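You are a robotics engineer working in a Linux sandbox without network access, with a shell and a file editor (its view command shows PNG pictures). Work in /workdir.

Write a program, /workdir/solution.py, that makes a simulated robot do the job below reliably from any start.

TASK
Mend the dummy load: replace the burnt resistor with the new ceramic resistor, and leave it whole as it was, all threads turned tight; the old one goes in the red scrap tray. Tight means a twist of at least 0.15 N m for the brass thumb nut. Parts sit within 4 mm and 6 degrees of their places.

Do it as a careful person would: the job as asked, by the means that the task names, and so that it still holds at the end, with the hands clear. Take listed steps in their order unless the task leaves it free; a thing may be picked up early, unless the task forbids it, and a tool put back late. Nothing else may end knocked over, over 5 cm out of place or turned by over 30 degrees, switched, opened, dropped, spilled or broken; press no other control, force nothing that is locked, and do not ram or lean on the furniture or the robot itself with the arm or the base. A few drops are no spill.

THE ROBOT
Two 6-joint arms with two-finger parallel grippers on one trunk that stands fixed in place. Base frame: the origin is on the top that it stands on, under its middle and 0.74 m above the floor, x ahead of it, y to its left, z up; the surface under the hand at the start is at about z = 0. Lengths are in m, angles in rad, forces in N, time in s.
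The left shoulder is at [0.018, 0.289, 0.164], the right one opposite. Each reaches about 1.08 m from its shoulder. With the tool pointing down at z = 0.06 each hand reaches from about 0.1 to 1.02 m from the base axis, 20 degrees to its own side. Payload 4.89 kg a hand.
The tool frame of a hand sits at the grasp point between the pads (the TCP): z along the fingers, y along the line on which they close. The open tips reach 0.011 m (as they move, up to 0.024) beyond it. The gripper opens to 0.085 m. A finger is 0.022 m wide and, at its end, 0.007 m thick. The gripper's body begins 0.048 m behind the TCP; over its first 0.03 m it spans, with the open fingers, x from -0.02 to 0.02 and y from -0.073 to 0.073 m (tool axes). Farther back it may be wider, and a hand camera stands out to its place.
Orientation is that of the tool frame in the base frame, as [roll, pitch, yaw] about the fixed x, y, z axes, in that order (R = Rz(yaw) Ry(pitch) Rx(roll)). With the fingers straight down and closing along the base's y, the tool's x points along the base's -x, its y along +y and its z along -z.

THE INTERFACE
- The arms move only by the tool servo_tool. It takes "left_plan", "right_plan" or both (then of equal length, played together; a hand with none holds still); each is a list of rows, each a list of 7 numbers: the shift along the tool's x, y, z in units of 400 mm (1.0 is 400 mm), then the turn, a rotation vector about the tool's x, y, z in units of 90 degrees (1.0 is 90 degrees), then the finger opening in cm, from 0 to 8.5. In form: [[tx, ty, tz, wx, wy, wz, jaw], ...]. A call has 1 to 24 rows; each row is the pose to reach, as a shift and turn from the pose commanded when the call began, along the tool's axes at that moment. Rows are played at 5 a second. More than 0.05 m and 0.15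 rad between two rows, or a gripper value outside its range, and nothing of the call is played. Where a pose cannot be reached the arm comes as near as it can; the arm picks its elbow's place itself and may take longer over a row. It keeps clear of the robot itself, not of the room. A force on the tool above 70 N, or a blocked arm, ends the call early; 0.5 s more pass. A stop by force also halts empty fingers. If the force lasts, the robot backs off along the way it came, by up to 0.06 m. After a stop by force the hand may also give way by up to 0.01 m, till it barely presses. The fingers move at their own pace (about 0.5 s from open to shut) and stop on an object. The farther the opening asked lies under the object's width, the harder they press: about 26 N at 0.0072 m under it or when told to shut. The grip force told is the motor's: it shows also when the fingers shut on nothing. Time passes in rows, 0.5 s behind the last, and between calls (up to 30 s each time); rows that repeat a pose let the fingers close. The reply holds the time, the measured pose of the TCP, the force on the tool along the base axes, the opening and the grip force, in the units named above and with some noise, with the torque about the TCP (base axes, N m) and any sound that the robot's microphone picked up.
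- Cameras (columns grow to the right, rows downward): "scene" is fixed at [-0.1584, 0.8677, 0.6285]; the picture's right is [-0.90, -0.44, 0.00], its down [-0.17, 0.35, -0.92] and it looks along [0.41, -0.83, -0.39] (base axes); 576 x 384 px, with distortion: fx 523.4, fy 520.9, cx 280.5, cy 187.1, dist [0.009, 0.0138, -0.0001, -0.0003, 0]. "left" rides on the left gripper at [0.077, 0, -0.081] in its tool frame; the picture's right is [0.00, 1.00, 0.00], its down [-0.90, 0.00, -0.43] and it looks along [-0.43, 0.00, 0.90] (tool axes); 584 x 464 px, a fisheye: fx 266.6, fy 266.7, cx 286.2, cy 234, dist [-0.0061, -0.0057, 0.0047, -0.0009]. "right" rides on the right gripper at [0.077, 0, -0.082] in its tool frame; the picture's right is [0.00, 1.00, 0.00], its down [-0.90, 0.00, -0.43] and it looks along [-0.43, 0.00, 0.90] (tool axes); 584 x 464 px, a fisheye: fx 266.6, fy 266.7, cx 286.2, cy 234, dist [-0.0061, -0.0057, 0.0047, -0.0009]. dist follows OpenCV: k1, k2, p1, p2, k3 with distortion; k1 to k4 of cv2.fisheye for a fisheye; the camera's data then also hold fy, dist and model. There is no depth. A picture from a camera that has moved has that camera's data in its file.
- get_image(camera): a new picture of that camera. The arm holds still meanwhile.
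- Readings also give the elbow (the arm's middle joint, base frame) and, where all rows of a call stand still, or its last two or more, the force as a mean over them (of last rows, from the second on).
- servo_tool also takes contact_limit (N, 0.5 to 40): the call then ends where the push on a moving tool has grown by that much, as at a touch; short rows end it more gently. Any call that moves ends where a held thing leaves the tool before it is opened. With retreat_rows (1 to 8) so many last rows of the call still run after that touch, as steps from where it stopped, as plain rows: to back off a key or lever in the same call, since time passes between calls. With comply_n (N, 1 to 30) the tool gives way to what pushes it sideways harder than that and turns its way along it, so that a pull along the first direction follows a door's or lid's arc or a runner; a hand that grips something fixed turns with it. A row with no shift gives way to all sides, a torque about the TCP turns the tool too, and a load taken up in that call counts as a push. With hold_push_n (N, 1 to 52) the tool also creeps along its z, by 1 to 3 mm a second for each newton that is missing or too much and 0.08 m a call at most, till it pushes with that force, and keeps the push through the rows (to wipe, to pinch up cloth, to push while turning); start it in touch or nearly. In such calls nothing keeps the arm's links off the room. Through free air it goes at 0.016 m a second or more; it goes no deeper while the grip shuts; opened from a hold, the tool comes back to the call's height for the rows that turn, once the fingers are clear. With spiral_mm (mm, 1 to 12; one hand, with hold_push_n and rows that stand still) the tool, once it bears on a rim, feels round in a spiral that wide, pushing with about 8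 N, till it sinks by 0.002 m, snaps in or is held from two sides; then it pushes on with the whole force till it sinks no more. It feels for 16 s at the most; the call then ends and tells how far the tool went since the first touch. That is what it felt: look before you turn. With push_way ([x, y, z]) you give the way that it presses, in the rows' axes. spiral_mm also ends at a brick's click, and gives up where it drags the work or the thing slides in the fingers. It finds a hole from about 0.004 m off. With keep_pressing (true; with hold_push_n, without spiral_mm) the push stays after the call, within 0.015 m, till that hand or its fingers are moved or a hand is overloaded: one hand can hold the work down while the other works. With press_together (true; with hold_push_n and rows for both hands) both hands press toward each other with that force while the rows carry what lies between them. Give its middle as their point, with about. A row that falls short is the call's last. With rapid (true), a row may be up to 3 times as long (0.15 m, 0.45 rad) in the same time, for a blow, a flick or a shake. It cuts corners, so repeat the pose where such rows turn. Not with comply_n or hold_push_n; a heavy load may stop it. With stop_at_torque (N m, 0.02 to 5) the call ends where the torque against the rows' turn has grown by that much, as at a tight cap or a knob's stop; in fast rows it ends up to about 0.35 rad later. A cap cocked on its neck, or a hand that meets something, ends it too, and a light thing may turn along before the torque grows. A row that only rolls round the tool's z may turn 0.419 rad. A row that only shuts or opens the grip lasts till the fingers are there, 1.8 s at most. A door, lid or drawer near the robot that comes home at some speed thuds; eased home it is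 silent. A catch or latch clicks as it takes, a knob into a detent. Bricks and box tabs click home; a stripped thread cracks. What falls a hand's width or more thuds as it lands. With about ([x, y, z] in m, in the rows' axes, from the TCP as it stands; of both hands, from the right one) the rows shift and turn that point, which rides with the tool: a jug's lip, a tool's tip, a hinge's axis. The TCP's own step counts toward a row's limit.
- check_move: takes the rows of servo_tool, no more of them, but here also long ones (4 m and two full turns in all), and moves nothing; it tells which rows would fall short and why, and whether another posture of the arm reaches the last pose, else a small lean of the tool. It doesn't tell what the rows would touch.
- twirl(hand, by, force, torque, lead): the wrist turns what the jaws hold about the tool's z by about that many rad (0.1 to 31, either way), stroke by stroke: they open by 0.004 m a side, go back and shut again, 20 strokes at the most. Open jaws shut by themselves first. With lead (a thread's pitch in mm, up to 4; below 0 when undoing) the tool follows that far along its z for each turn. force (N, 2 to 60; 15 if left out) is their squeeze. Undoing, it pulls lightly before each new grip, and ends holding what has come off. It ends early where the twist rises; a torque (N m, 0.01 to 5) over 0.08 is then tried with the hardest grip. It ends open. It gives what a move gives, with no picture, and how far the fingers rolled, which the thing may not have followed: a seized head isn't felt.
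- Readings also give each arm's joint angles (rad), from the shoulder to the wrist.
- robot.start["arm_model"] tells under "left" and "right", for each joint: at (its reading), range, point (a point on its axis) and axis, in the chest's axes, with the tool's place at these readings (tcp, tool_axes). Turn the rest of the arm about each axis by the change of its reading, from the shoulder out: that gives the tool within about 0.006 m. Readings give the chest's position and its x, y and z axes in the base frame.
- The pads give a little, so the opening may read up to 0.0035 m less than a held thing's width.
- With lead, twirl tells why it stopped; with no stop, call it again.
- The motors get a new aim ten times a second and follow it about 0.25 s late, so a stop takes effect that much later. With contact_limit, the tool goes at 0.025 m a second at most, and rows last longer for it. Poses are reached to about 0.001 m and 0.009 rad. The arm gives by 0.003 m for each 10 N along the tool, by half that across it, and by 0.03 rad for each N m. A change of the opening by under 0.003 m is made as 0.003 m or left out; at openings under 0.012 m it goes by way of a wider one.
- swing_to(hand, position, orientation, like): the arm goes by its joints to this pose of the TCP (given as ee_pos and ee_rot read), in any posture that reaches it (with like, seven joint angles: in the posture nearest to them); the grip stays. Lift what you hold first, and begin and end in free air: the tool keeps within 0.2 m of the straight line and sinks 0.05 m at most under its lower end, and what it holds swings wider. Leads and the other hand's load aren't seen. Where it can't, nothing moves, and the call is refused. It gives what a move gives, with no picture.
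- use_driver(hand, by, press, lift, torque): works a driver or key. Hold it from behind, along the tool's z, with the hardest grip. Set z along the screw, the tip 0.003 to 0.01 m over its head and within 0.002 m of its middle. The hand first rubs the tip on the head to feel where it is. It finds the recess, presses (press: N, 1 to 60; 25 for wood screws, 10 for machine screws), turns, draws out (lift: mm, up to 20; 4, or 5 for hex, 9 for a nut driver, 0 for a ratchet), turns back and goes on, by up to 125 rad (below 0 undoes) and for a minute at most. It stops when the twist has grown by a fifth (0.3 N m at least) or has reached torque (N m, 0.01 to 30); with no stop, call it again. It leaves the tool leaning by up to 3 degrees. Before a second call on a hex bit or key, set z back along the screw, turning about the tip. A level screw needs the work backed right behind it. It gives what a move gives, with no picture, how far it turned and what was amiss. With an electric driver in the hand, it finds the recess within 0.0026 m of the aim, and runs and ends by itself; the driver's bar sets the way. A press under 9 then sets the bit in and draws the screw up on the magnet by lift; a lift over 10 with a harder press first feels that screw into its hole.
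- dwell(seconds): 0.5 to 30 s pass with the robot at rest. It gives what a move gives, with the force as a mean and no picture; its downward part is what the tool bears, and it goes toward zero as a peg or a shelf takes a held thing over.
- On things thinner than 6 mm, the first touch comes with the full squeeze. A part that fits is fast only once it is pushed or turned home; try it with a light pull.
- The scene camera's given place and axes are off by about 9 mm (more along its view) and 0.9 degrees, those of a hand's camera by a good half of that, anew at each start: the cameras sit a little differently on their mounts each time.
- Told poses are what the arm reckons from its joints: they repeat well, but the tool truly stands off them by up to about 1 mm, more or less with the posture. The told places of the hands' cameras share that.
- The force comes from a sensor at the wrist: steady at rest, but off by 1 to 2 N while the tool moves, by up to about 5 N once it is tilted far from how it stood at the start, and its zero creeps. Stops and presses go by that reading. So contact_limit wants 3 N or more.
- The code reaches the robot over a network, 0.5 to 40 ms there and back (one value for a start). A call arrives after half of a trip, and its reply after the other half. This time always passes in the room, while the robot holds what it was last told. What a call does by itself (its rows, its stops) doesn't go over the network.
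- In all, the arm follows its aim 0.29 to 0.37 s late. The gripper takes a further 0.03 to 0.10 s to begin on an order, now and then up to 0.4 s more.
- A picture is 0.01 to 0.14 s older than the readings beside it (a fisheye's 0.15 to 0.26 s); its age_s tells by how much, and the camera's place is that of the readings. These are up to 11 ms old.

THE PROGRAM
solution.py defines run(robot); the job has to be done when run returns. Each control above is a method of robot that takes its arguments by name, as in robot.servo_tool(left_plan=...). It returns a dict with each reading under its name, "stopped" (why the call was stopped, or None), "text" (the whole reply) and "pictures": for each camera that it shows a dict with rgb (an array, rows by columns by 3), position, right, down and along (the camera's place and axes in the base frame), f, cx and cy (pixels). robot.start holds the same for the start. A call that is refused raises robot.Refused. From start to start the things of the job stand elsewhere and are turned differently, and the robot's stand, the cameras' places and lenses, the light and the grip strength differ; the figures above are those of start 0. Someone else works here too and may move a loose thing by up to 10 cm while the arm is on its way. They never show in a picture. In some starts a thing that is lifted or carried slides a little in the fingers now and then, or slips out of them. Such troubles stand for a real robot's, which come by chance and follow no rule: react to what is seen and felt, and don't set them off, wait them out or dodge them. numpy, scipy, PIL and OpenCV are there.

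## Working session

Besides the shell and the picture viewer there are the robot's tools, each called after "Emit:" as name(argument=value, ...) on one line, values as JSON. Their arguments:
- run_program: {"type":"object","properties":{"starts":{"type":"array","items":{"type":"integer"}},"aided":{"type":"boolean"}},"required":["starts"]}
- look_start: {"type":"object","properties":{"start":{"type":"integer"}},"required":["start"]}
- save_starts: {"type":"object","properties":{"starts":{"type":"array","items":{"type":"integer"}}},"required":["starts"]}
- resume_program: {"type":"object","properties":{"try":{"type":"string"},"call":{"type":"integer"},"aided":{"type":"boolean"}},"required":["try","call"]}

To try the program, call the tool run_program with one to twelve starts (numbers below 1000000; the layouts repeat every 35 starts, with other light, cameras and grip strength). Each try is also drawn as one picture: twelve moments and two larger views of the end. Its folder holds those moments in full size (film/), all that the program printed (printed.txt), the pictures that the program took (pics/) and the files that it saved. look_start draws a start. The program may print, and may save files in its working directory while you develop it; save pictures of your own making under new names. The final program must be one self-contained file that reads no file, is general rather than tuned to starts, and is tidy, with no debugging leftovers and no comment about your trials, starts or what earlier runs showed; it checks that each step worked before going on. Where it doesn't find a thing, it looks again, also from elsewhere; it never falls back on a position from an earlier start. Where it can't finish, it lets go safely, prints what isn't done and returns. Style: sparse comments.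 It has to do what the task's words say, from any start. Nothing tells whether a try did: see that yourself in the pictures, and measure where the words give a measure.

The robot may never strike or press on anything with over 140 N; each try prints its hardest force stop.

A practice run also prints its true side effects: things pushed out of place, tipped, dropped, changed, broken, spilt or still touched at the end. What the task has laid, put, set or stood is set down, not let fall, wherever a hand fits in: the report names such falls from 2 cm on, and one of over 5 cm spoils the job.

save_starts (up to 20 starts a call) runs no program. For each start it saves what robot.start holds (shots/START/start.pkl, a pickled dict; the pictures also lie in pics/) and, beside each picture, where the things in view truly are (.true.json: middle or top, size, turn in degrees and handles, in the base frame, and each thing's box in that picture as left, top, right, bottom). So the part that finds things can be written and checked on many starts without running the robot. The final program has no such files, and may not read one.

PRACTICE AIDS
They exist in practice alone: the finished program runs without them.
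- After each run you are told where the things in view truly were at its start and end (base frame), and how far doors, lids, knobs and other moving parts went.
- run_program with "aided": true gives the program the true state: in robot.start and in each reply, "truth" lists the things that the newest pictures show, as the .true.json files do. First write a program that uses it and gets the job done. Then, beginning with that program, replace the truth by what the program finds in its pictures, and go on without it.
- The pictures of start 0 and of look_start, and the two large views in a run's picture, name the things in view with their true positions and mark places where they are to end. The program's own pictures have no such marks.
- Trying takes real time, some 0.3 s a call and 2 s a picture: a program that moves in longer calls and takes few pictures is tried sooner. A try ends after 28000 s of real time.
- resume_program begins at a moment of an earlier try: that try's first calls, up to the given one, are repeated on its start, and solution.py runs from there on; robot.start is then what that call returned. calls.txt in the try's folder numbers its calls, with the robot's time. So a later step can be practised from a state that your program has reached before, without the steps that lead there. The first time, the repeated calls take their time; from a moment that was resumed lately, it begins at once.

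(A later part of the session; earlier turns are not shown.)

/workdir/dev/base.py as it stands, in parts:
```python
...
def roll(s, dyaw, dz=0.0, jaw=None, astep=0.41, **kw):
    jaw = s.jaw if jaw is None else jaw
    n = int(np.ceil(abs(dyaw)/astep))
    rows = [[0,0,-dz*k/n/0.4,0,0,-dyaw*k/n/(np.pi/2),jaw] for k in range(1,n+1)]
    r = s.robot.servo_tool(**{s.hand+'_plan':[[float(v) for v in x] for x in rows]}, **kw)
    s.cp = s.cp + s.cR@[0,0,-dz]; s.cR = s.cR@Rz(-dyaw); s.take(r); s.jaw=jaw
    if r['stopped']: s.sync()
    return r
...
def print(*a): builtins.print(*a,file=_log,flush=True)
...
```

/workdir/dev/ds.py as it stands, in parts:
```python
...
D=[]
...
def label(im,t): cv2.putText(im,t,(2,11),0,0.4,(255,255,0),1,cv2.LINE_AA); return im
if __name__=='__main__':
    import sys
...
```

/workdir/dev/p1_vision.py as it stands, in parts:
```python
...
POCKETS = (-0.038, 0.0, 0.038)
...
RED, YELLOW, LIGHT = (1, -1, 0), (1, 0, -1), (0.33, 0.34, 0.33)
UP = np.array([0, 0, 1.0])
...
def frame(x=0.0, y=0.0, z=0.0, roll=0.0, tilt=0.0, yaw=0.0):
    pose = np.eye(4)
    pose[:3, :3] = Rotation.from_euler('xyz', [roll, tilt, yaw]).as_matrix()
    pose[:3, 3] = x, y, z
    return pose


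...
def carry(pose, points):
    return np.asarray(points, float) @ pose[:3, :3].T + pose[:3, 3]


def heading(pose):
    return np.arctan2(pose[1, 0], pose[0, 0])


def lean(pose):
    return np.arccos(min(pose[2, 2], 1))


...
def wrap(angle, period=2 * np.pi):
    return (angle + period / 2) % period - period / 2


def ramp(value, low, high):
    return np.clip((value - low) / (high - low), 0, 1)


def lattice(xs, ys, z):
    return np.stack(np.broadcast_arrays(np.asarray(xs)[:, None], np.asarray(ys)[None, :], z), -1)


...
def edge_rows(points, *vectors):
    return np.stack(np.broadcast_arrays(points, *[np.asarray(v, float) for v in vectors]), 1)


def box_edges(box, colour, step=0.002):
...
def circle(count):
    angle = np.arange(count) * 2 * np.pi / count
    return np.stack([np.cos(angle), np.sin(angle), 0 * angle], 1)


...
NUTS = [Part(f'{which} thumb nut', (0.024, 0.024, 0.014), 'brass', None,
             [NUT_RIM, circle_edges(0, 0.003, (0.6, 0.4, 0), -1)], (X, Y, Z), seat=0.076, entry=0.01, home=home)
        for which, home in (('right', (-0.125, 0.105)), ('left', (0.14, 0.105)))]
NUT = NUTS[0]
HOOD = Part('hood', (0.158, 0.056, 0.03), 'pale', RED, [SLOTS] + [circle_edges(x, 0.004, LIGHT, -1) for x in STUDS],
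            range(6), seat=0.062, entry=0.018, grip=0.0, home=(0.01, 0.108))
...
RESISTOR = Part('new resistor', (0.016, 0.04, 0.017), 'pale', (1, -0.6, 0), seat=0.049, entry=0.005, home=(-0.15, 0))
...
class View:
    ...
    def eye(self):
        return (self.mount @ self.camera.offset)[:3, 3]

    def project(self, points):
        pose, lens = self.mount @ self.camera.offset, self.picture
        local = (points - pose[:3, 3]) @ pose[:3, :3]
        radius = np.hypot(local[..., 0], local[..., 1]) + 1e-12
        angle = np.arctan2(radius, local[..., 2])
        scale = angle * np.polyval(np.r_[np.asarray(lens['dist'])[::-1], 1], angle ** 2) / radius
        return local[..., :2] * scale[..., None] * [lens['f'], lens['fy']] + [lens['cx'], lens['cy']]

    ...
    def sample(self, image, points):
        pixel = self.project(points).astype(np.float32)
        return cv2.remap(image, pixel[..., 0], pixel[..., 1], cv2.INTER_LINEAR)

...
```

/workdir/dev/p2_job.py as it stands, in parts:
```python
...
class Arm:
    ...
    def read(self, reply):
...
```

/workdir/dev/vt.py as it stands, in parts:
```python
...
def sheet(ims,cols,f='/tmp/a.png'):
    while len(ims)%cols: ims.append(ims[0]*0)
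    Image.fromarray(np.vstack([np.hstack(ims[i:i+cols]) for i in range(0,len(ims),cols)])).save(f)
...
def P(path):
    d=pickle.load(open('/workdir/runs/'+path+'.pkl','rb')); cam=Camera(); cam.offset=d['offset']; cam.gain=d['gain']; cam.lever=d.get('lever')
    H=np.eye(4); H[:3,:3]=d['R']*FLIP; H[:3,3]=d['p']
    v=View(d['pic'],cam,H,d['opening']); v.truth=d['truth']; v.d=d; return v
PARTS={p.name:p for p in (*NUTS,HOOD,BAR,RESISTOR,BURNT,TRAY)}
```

```bash
cd /workdir/dev; cat > loc.py <<'E'
from ds import *
def cylinder_edges(radius, top, bottom, count):
    radial = circle(count); along = np.cross(UP, radial); rows = []
    for z, way in ((top, UP), (bottom, -UP)):
        rows.append(edge_rows(radial * radius + UP * z, along, radial + way, radial, way, YELLOW))
    step = along * np.pi / count
    for z in np.arange(bottom + 0.002, top, 0.003):
        rows.append(edge_rows(radial * radius + UP * z, UP, radial, radial + step, radial - step, YELLOW))
    return np.vstack(rows)
def hole(z, way):
    radial = circle(8)
    return edge_rows(radial * 0.0027 + UP * z, np.cross(UP, radial), -radial, way, np.zeros(3), YELLOW)
for p in PARTS.values():
    p.shape = box_edges(p.box, RED, p.size.sum() / 28)
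NUT.shape = NUTS[1].shape = np.vstack([cylinder_edges(0.0123, 0, -0.01, 24), cylinder_edges(0.006, -0.01, -0.014, 12)[12:], hole(0, UP), hole(-0.014, -UP)])

def tint(v, name):
    rgb = v.smooth + 2
    red, blue, light = np.log(rgb[..., 0] / rgb[..., 1]), np.log(rgb[..., 2] / rgb[..., 1]), rgb[..., 1]
    if name == 'dark': return (ramp(red - blue, 0.0, 0.07) * ramp(red, -0.05, 0.03) * ramp(red, 0.4, 0.3) * ramp(light, 130, 100)*ramp(blue,-0.45,-0.3)).astype(np.float32)
    if name == 'pale': return (ramp(abs(red), 0.2, 0.12) * ramp(abs(blue), 0.28, 0.18) * ramp(light, 45, 65)).astype(np.float32)
    return v.tint(name)
def mask(v, part):
    m = tint(v, part.tint)
    return m if part.round else cv2.morphologyEx(m, cv2.MORPH_CLOSE, np.ones((5, 5) if part is HOOD else (3,3)))

def contrast(views, masks, part, turns, middles, depth):
    rows, axes, total = part.shape, turns.as_matrix(), 0
    points = rows[:, 0] - part.box[:3]
    for view, mask in zip(views, masks):
        eyes = np.einsum('nji,nj->ni', axes, view.eye - middles)
        facing = np.einsum('mkj,nj->nmk', rows[:, 3:5], eyes) > np.einsum('mkj,mj->mk', rows[:, 3:5], points)
        inner, outer = (view.sample(mask, (points + way * rows[:, 2]) @ axes.transpose(0, 2, 1) + middles[:, None]) for way in (-depth, depth))
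        total = total + ((inner * (1.5 - outer) - 0.5) * (facing[..., 0] != facing[..., 1])).sum(1)
    return total / len(views) / len(rows)

def locate(views, part, guess, known=(), seed=0):
    masks = [mask(v, part) for v in views]
    rng = np.random.default_rng(seed)
    cells = np.stack(np.meshgrid(*[np.arange(-0.04, 0.04, 0.002)] * 2, np.arange(0, 0.1, 0.002)), -1).reshape(-1, 50, 3) + [*guess[:2], 0]
    filled = np.mean([v.sample(cv2.GaussianBlur(m, (0, 0), 150 * 2 * part.size.min()), cells) for v, m in zip(views, masks)], 0).ravel() ** 8 + 1e-12
    cells = cells.reshape(-1, 3)
    for pose, box in known:
        filled[(abs(carry(np.linalg.inv(pose), cells) - box[:3]) < box[3:] + 0.002).all(1)] = 0
    count = 600
    middles = cells[rng.choice(len(cells), count, p=filled / filled.sum())]
    turns = Rotation.from_euler('z', rng.uniform(0, 7, (count,1))) * Rotation.create_group('O')[rng.integers(0, 24, count)]
    arms = np.hypot(np.roll(part.size, 1), np.roll(part.size, 2)) / 2
    for count, depth, rounds in ((600, 0.004, 1), (150, 0.004, 25), (60, 0.0025, 40), (16, 0.0015, 60), (6, 0.001, 100)):
        soft = [cv2.GaussianBlur(m, (0, 0), 700 * depth) for m in masks]
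        scores = contrast(views, soft, part, turns, middles, depth)
        order = np.argsort(-scores)[:count]
        turns, middles, scores = turns[order], middles[order], scores[order]
        for _ in range(rounds):
            change = rng.normal(size=(count, 6)) * (rng.random((count, 6)) < 0.5) * depth * rng.uniform(0.1, 1.5, (count, 1))
            trial = turns * Rotation.from_rotvec(change[:, 3:] / arms), middles + change[:, :3] * [1, 1, 2]
            new = contrast(views, soft, part, *trial, depth)
            better = (new > scores)[:, None]
            turns, middles, scores = Rotation.from_quat(np.where(better, trial[0].as_quat(), turns.as_quat())), np.where(better, trial[1], middles), np.maximum(new, scores)
    k = scores.argmax(); pose = np.eye(4); pose[:3, :3], pose[:3, 3] = turns[k].as_matrix(), middles[k]
    return pose @ frame(*-part.box[:3]), scores[k]

def overlay(v, part, pose, half, size=150):
    c = carry(pose, part.box[:3]); px = v.project(c); z = size / (2 * half / np.linalg.norm(v.eye - c) * 266)
    M = np.array([[z, 0, size / 2 - z * px[0]], [0, z, size / 2 - z * px[1]]])
    im = cv2.warpAffine(np.clip(v.rgb * 1.25, 0, 255).astype(np.uint8), M, (size, size), flags=cv2.INTER_CUBIC)
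    mk = cv2.warpAffine((mask(v, part) * 255).astype(np.uint8), M, (size, size))[..., None].repeat(3, 2)
    rows = part.shape; f = np.einsum('mkj,mj->mk', rows[:, 3:5], carry(np.linalg.inv(pose), v.eye) - rows[:, 0]) > 0
    for a in v.project(carry(pose, rows[f[:, 0] != f[:, 1], 0])):
        for k in (im, mk): cv2.circle(k, tuple(np.round((M @ np.r_[a, 1]) * 16).astype(int)), 18, (255, 0, 255), -1, cv2.LINE_AA, 4)
    return im, mk
def job(i):
    d = D[i]; part = PARTS[d['name']]; o = d['o']
    views = [P(p) for p in d['pics']]
    if len(views) < 3: return None
    rng = np.random.default_rng(i); t = time.time()
    L = views[0].d['load']
    known = [(L @ frame(x, 0, 0.049), RESISTOR.box) for x in POCKETS] * (part is RESISTOR)
    pose, s = locate(views, part, np.array(o['centre']) + rng.normal(size=3) * 0.007, known)
    c = carry(pose, part.box[:3])
    return pose, s, f"{i} {d['name'][:9]} n{len(views)} s={s:.3f} err {(c - o['centre']) * 1000} tilt {np.degrees(lean(pose)):.0f}/{o['tilt']} yaw {np.degrees(wrap(heading(pose)-np.radians(o['yaw']),np.pi)):.0f} {time.time() - t:.1f}s"
if __name__ == '__main__':
    import sys, multiprocessing
    cv2.setNumThreads(1)
    idx = [i for i, d in enumerate(D) if re.search(sys.argv[1], d['name'])]
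    ims = []
    with multiprocessing.Pool(4) as pool:
        for i, r in zip(idx, pool.map(job, idx)):
            if r:
                print(r[2]); part = PARTS[D[i]['name']]
                a, b = overlay(P(D[i]['pics'][2]), part, r[0], part.size.max() * 0.55 + 0.012, int(sys.argv[2])); ims += [label(a, str(i)), b]
    sheet(ims, int(sys.argv[3]))
E
nproc; OMP_NUM_THREADS=1 python loc.py nut 110 12
```

```text
2
0 right thu n4 s=0.143 err [ 0.22 -0.16  2.1 ] tilt 93/90 yaw -10 3.0s
1 left thum n4 s=0.147 err [-0.34 -0.32  3.21] tilt 90/90 yaw 1 3.3s
6 right thu n4 s=0.158 err [-1.28 -0.22  1.73] tilt 97/90 yaw 0 3.4s
12 right thu n4 s=0.148 err [-0.42 -0.39  1.76] tilt 94/90 yaw 3 3.4s
13 left thum n4 s=0.157 err [ 0.91 -1.17  6.95] tilt 145/0 yaw 85 3.5s
18 right thu n4 s=0.159 err [ 0.65 -1.26  6.97] tilt 140/0 yaw 65 3.1s
19 left thum n4 s=0.162 err [-1.04  0.76  6.77] tilt 152/0 yaw 79 3.2s
24 right thu n4 s=0.161 err [1.97 0.85 6.53] tilt 152/0 yaw 47 3.3s
25 left thum n4 s=0.156 err [0.38 1.25 6.7 ] tilt 148/0 yaw -5 3.4s
31 right thu n4 s=0.155 err [ 0.53 -1.61  6.24] tilt 141/0 yaw -14 3.3s
32 left thum n4 s=0.119 err [2.77 0.08 1.21] tilt 97/90 yaw 1 3.5s
34 right thu n4 s=0.162 err [-1.68  0.45  7.67] tilt 151/0 yaw -68 3.4s
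35 left thum n4 s=0.148 err [-0.64 -0.89  2.59] tilt 90/90 yaw -1 3.5s
38 right thu n4 s=0.112 err [-1.64  1.81 -3.34] tilt 77/128 yaw 37 3.3s
43 right thu n4 s=0.149 err [-2.13  1.35  3.68] tilt 142/180 yaw 24 3.6s
44 left thum n4 s=0.167 err [-0.18  0.05  2.64] tilt 91/90 yaw -1 3.4s
47 right thu n4 s=0.146 err [-0.51  1.77  3.54] tilt 135/180 yaw 86 3.5s
48 left thum n4 s=0.159 err [-0.56  1.3   7.01] tilt 151/0 yaw 61 3.3s
50 right thu n4 s=0.126 err [ 0.07 -0.57  6.39] tilt 139/35 yaw -49 3.4s
51 left thum n4 s=0.159 err [ 0.64 -0.35  7.62] tilt 148/0 yaw -23 1.9s
56 right thu n4 s=0.166 err [1.76 0.07 6.62] tilt 151/0 yaw -73 3.5s
57 left thum n4 s=0.111 err [0.53 0.14 0.97] tilt 92/90 yaw -0 2.1s
```

```bash
cd /workdir/dev; python - <<'E'
s=open('loc.py').read()
s=s.replace("np.vstack([cylinder_edges(0.0123, 0, -0.01, 24), cylinder_edges(0.006, -0.01, -0.014, 12)[12:], hole(0, UP), hole(-0.014, -UP)])","cylinder_edges(0.0127, -0.0017, -0.0123, 24)")
s=s.replace("""        total = total + ((inner * (1.5 - outer) - 0.5) * (facing[..., 0] != facing[..., 1])).sum(1)
    return total / len(views) / len(rows)""","""        weight = (facing[..., 0] != facing[..., 1]) * np.sqrt(1 - (eyes @ rows[:, 1].T) ** 2 / (eyes ** 2).sum(1)[:, None])
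        total = total + (inner * (1.5 - outer) * weight).sum(1) / weight.sum(1) - 0.5
    return total / len(views)""").replace("Pool(4)","Pool(2)")
open('loc.py','w').write(s)
E
OMP_NUM_THREADS=1 python loc.py nut 110 12
```

```text
0 right thu n4 s=0.573 err [-1.54  0.26  1.09] tilt 88/90 yaw 68 1.3s
1 left thum n4 s=0.586 err [1.81 0.67 1.3 ] tilt 88/90 yaw -1 1.4s
6 right thu n4 s=0.628 err [-0.49 -1.26  0.73] tilt 82/90 yaw 5 1.2s
12 right thu n4 s=0.597 err [-1.58  1.01  0.37] tilt 85/90 yaw -2 1.2s
13 left thum n4 s=0.803 err [-0.03  0.09  4.31] tilt 154/0 yaw 80 1.2s
18 right thu n4 s=0.832 err [0.03 0.23 4.78] tilt 27/0 yaw 77 1.2s
19 left thum n4 s=0.862 err [-0.01  0.95  4.4 ] tilt 27/0 yaw 67 1.3s
24 right thu n4 s=0.773 err [0.95 0.19 4.34] tilt 27/0 yaw -81 1.2s
25 left thum n4 s=0.838 err [0.13 0.18 4.13] tilt 33/0 yaw -6 1.4s
31 right thu n4 s=0.815 err [ 0.79 -0.01  4.23] tilt 154/0 yaw 46 1.4s
32 left thum n4 s=0.533 err [37.54 17.46 -4.42] tilt 83/90 yaw 73 1.1s
34 right thu n4 s=0.824 err [-0.38  0.07  4.9 ] tilt 156/0 yaw 38 1.3s
35 left thum n4 s=0.550 err [-2.3  -0.35  1.2 ] tilt 89/90 yaw -3 1.2s
38 right thu n4 s=0.421 err [-1.15  1.58 -0.57] tilt 76/128 yaw 33 1.2s
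43 right thu n4 s=0.674 err [-0.72  0.38  1.05] tilt 151/180 yaw -85 1.2s
44 left thum n4 s=0.653 err [-1.89  0.7   1.7 ] tilt 88/90 yaw 0 1.3s
47 right thu n4 s=0.682 err [-0.31 -0.02  1.62] tilt 50/180 yaw 62 1.3s
48 left thum n4 s=0.885 err [0.13 0.43 4.86] tilt 151/0 yaw 12 1.2s
50 right thu n4 s=0.638 err [-1.84 -0.93  0.92] tilt 30/35 yaw 4 1.4s
51 left thum n4 s=0.788 err [-0.67 -0.92  4.95] tilt 27/0 yaw -80 1.3s
56 right thu n4 s=0.728 err [0.81 0.37 4.61] tilt 29/0 yaw 78 1.2s
57 left thum n4 s=0.507 err [ 0.21 -0.1  -0.12] tilt 78/90 yaw 71 1.4s
```

View /tmp/a.png

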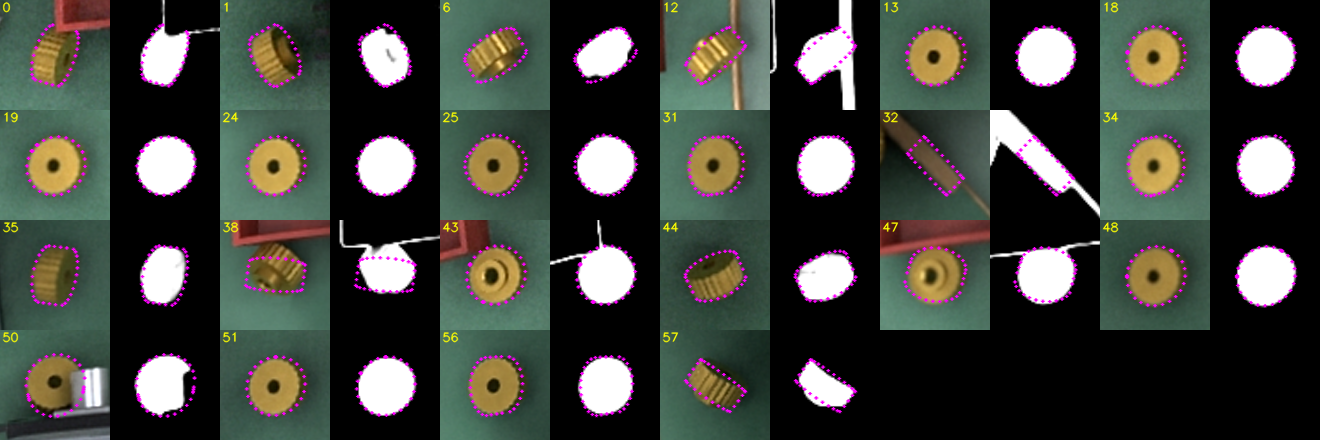

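```bash
cd /workdir/dev; python - <<'E'
from loc import *
def st(v,pts):
    s=v.sample(v.smooth,pts).reshape(-1,3)+2; r=np.log(s[:,0]/s[:,1]); b=np.log(s[:,2]/s[:,1]); return np.r_[np.percentile(r,[5,50,95]),np.percentile(b,[5,50,95]),np.median(s[:,1])]
for i in (0,12,13,24,32,35,38,43,48,57):
    d=D[i]
    for p in d['pics'][0:3:2]:
        v=P(p); print(i,st(v,lattice(np.linspace(-.005,.005,7),np.linspace(-.005,.005,7),0.004)+d['o']['centre']))
v=P(D[32]['pics'][2]); print('wood',st(v,lattice(np.linspace(-.002,.002,3),np.linspace(-.002,.002,3),0)+D[32]['o']['centre']+[.0375,.0175,-.004]))
v=P(D[32]['pics'][0]); print('wood',st(v,lattice(np.linspace(-.002,.002,3),np.linspace(-.002,.002,3),0)+D[32]['o']['centre']+[.0375,.0175,-.004]))
E
OMP_NUM_THREADS=1 python loc.py 'hood|bar' 160 8
```

```text
0 [  0.18   0.23   0.29  -1.    -0.76  -0.61 102.44]
0 [  0.09   0.22   0.25  -0.9   -0.77  -0.69 107.38]
12 [ 0.16  0.21  0.23 -0.92 -0.82 -0.59 78.22]
12 [  0.13   0.2    0.23  -0.85  -0.69  -0.59 127.36]
13 [  0.17   0.19   0.29  -1.02  -0.66  -0.6  162.29]
13 [  0.2    0.22   0.27  -1.72  -0.71  -0.65 120.88]
24 [ 0.18  0.2   0.34 -0.88 -0.77 -0.68 66.27]
24 [  0.16   0.19   0.21  -1.52  -0.7   -0.64 135.87]
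32 [  0.02   0.13   0.21  -0.85  -0.62  -0.41 118.12]
32 [ 0.    0.19  0.23 -1.1  -0.8  -0.7  66.04]
35 [  0.17   0.19   0.21  -0.82  -0.71  -0.58 101.84]
35 [ 0.07  0.19  0.21 -0.82 -0.73 -0.66 90.29]
38 [ 0.15  0.3   0.35 -1.45 -1.17 -0.77 54.56]
38 [ 0.1   0.22  0.27 -1.05 -0.86 -0.64 71.49]
43 [ 0.19  0.21  0.3  -0.93 -0.77 -0.59 70.7 ]
43 [  0.12   0.19   0.22  -1.54  -0.69  -0.61 113.77]
48 [  0.16   0.17   0.26  -1.06  -0.66  -0.62 160.46]
48 [  0.2    0.21   0.24  -1.22  -0.72  -0.68 101.17]
57 [  0.11   0.18   0.2   -0.89  -0.7   -0.54 109.7 ]
57 [-0.    0.19  0.21 -0.85 -0.75 -0.66 86.8 ]
wood [ 0.19  0.2   0.21 -0.32 -0.31 -0.3  71.96]
wood [ 0.19  0.2   0.21 -0.28 -0.27 -0.26 94.47]
2 hood n4 s=0.468 err [-0.73  0.37  0.5 ] tilt 18/162 yaw 0 1.1s
3 clamp bar n4 s=0.691 err [-0.52 -1.96  2.97] tilt 135/0 yaw 0 1.1s
8 hood n4 s=0.452 err [-1.9   6.3   0.34] tilt 121/180 yaw 0 1.1s
9 clamp bar n4 s=0.706 err [-0.51  0.08  1.  ] tilt 139/180 yaw 0 1.1s
14 hood n4 s=0.370 err [-1.39  5.81 -0.7 ] tilt 123/180 yaw -0 1.1s
15 clamp bar n4 s=0.756 err [-0.2   0.29 -1.  ] tilt 177/0 yaw 1 1.0s
20 hood n4 s=0.310 err [-2.86 18.88  4.34] tilt 132/180 yaw -0 1.1s
21 clamp bar n4 s=0.767 err [-0.54  0.76 -0.27] tilt 179/0 yaw 0 1.1s
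26 hood n4 s=0.735 err [ 0.61  0.86 -0.17] tilt 179/0 yaw -0 1.1s
27 clamp bar n4 s=0.725 err [ 0.45  0.79 -0.02] tilt 89/90 yaw -0 1.0s
33 hood n4 s=0.533 err [ 1.12 15.56 -0.62] tilt 150/30 yaw -0 1.1s
36 hood n4 s=0.323 err [-1.04  4.12 -0.42] tilt 122/180 yaw -1 1.1s
37 clamp bar n4 s=0.765 err [-0.04 -0.49 -0.13] tilt 13/180 yaw -0 1.1s
40 hood n4 s=0.310 err [-0.9  -5.04 -0.43] tilt 123/180 yaw 0 1.1s
41 clamp bar n4 s=0.704 err [-0.16  0.22 -0.27] tilt 2/180 yaw -1 1.1s
45 hood n4 s=0.379 err [-0.51  1.98 -0.15] tilt 18/161 yaw 0 1.2s
46 clamp bar n4 s=0.765 err [0.31 0.16 1.8 ] tilt 42/0 yaw -0 1.1s
49 hood n4 s=0.791 err [-0.13 -0.59 -0.73] tilt 26/26 yaw -0 1.1s
52 hood n4 s=0.682 err [-0.74 -0.61 -0.33] tilt 1/0 yaw 0 1.1s
53 clamp bar n4 s=0.724 err [-0.84 -3.47  3.95] tilt 54/0 yaw 0 1.2s
58 hood n4 s=0.713 err [ 1.2  -0.02 -0.55] tilt 3/0 yaw 0 1.2s
59 clamp bar n4 s=0.733 err [ 0.05  1.01 -0.29] tilt 23/156 yaw -0 1.1s
```

View /tmp/a.png

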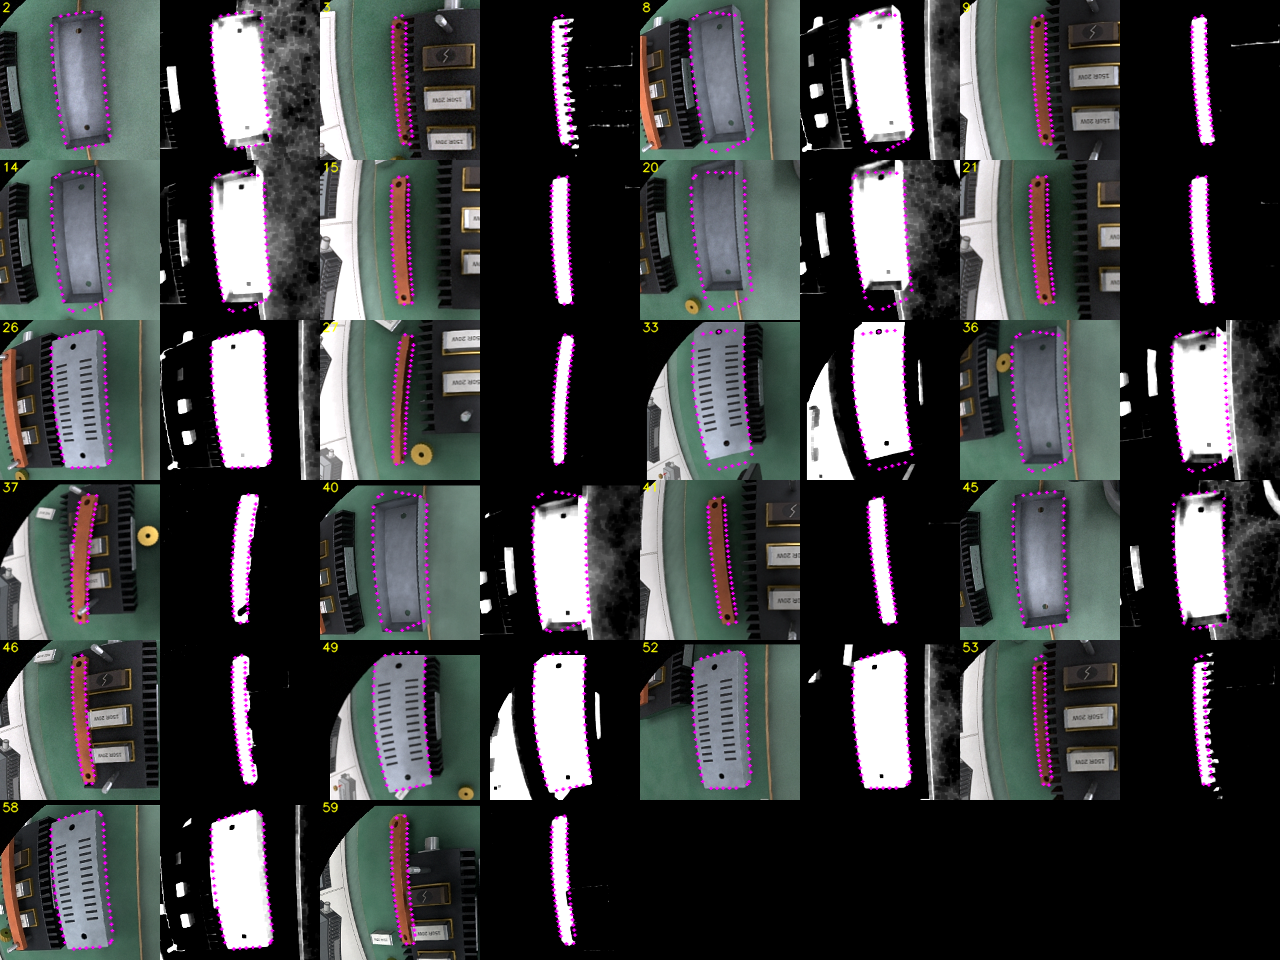

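```bash
cd /workdir/dev; python - <<'E'
from loc import *
def st(v,pts):
    s=v.sample(v.smooth,pts).reshape(-1,3)+2; r=np.log(s[:,0]/s[:,1]); b=np.log(s[:,2]/s[:,1]); return np.r_[np.median(r),np.median(b),np.median(s[:,1])]
for i in (2,8,14,20,26,36,40,45,52,58):
    d=D[i]; o=d['o']; c=frame(*o['centre'],yaw=np.radians(o['yaw']))
    v=P(d['pics'][0]); L=v.d['load']; g=np.linspace(-1,1,7)
    print(i,'mid',st(v,carry(c,lattice(g*.04,g*.003,0))),'end',st(v,carry(c,lattice([-.077,.077],g*.015,0.003))),'table',st(v,carry(L,lattice(g*.1,.18+g*.01,-.01))),'sink',st(v,carry(L,lattice(g*.06,[-.029,.029],.032))))
for i in (5,11,17,23,29,30,55):
    d=D[i]; o=d['o']; c=frame(*o['centre'],yaw=np.radians(o['yaw']))
    print(i,[st(P(p),carry(c,lattice(g*.004,g*.012,0.008))) for p in d['pics'][::2]])
E
OMP_NUM_THREADS=1 python loc.py 'resis' 130 10
```

```text
2 mid [ -0.03   0.1  104.41] end [-0.05  0.1  63.47] table [-0.05  0.09 69.3 ] sink [ 0.32 -0.13 71.45]
8 mid [-0.04  0.09 80.52] end [-0.05  0.09 45.25] table [ -0.19  -0.08 132.91] sink [-0.    0.06 36.34]
14 mid [-0.03  0.09 90.42] end [-0.05  0.09 49.31] table [ -0.18  -0.07 106.03] sink [ 0.21 -0.03 64.02]
20 mid [-0.04  0.09 78.97] end [-0.06  0.1  49.38] table [-0.18 -0.06 96.08] sink [ 0.31 -0.14 60.71]
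26 mid [ -0.04   0.08 116.39] end [ -0.04   0.08 140.14] table [ -0.19  -0.08 154.4 ] sink [-0.02  0.06 38.41]
36 mid [-0.04  0.08 80.23] end [-0.08  0.08 50.98] table [ -0.19  -0.08 115.69] sink [ 0.09 -0.02 44.17]
40 mid [-0.04  0.08 80.37] end [-0.07  0.09 44.79] table [ -0.19  -0.08 112.2 ] sink [ 0.08  0.01 42.56]
45 mid [-0.05  0.09 91.22] end [-0.07  0.1  55.08] table [-0.07  0.09 52.54] sink [ 0.28 -0.14 59.67]
52 mid [ -0.05   0.08 109.84] end [ -0.05   0.08 113.04] table [0. 0. 2.] sink [0. 0. 2.]
58 mid [ -0.06   0.06 108.64] end [ -0.06   0.07 120.58] table [ -0.22  -0.1  144.98] sink [-0.05  0.07 31.69]
5 [array([  0.03,   0.  , 140.76], dtype=float32), array([  0.02,   0.02, 182.32], dtype=float32)]
11 [array([  0.01,   0.  , 144.51], dtype=float32), array([  0.01,   0.01, 174.9 ], dtype=float32)]
17 [array([  0.01,   0.  , 166.04], dtype=float32), array([  0.02,  -0.  , 169.35], dtype=float32)]
23 [array([  0.01,  -0.  , 162.08], dtype=float32), array([  0.01,  -0.  , 185.07], dtype=float32)]
29 [array([  0.01,  -0.01, 122.79], dtype=float32), array([  0.01,   0.  , 166.65], dtype=float32)]
30 [array([  0.01,  -0.01, 131.79], dtype=float32), array([  0.01,   0.  , 163.57], dtype=float32)]
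55 [array([  0.01,  -0.01, 126.66], dtype=float32), array([  0.  ,  -0.  , 145.83], dtype=float32)]
4 burnt res n4 s=0.428 err [ 0.13  0.63 -3.82] tilt 169/0 yaw -0 1.1s
5 new resis n4 s=0.601 err [-0.25 -0.45  1.38] tilt 179/0 yaw -1 1.1s
10 burnt res n4 s=0.395 err [-0.42  0.59 -2.71] tilt 176/0 yaw 0 1.1s
11 new resis n4 s=0.660 err [-1.19  0.74  3.84] tilt 96/90 yaw -52 1.1s
16 burnt res n4 s=0.510 err [-0.75  0.8  -2.17] tilt 8/90 yaw 0 1.1s
17 new resis n4 s=0.745 err [-1.07  0.8   1.8 ] tilt 13/90 yaw -1 1.1s
22 burnt res n4 s=0.587 err [ 0.37  0.98 -1.58] tilt 2/90 yaw 2 1.1s
23 new resis n4 s=0.708 err [-0.34  0.39  1.4 ] tilt 169/90 yaw -5 1.1s
28 burnt res n4 s=0.626 err [2.14 0.71 0.44] tilt 4/177 yaw -0 1.0s
29 new resis n4 s=0.668 err [0.73 1.   1.05] tilt 168/0 yaw -0 1.1s
30 new resis n4 s=0.719 err [0.24 0.98 0.83] tilt 91/0 yaw -67 1.1s
42 burnt res n4 s=0.374 err [ -6.82   0.73 -11.84] tilt 75/180 yaw -1 1.0s
54 burnt res n4 s=0.442 err [-1.92 -0.71 -0.48] tilt 7/0 yaw -1 1.1s
55 new resis n4 s=0.715 err [-0.73 -0.1   1.58] tilt 7/5 yaw 0 1.0s
```

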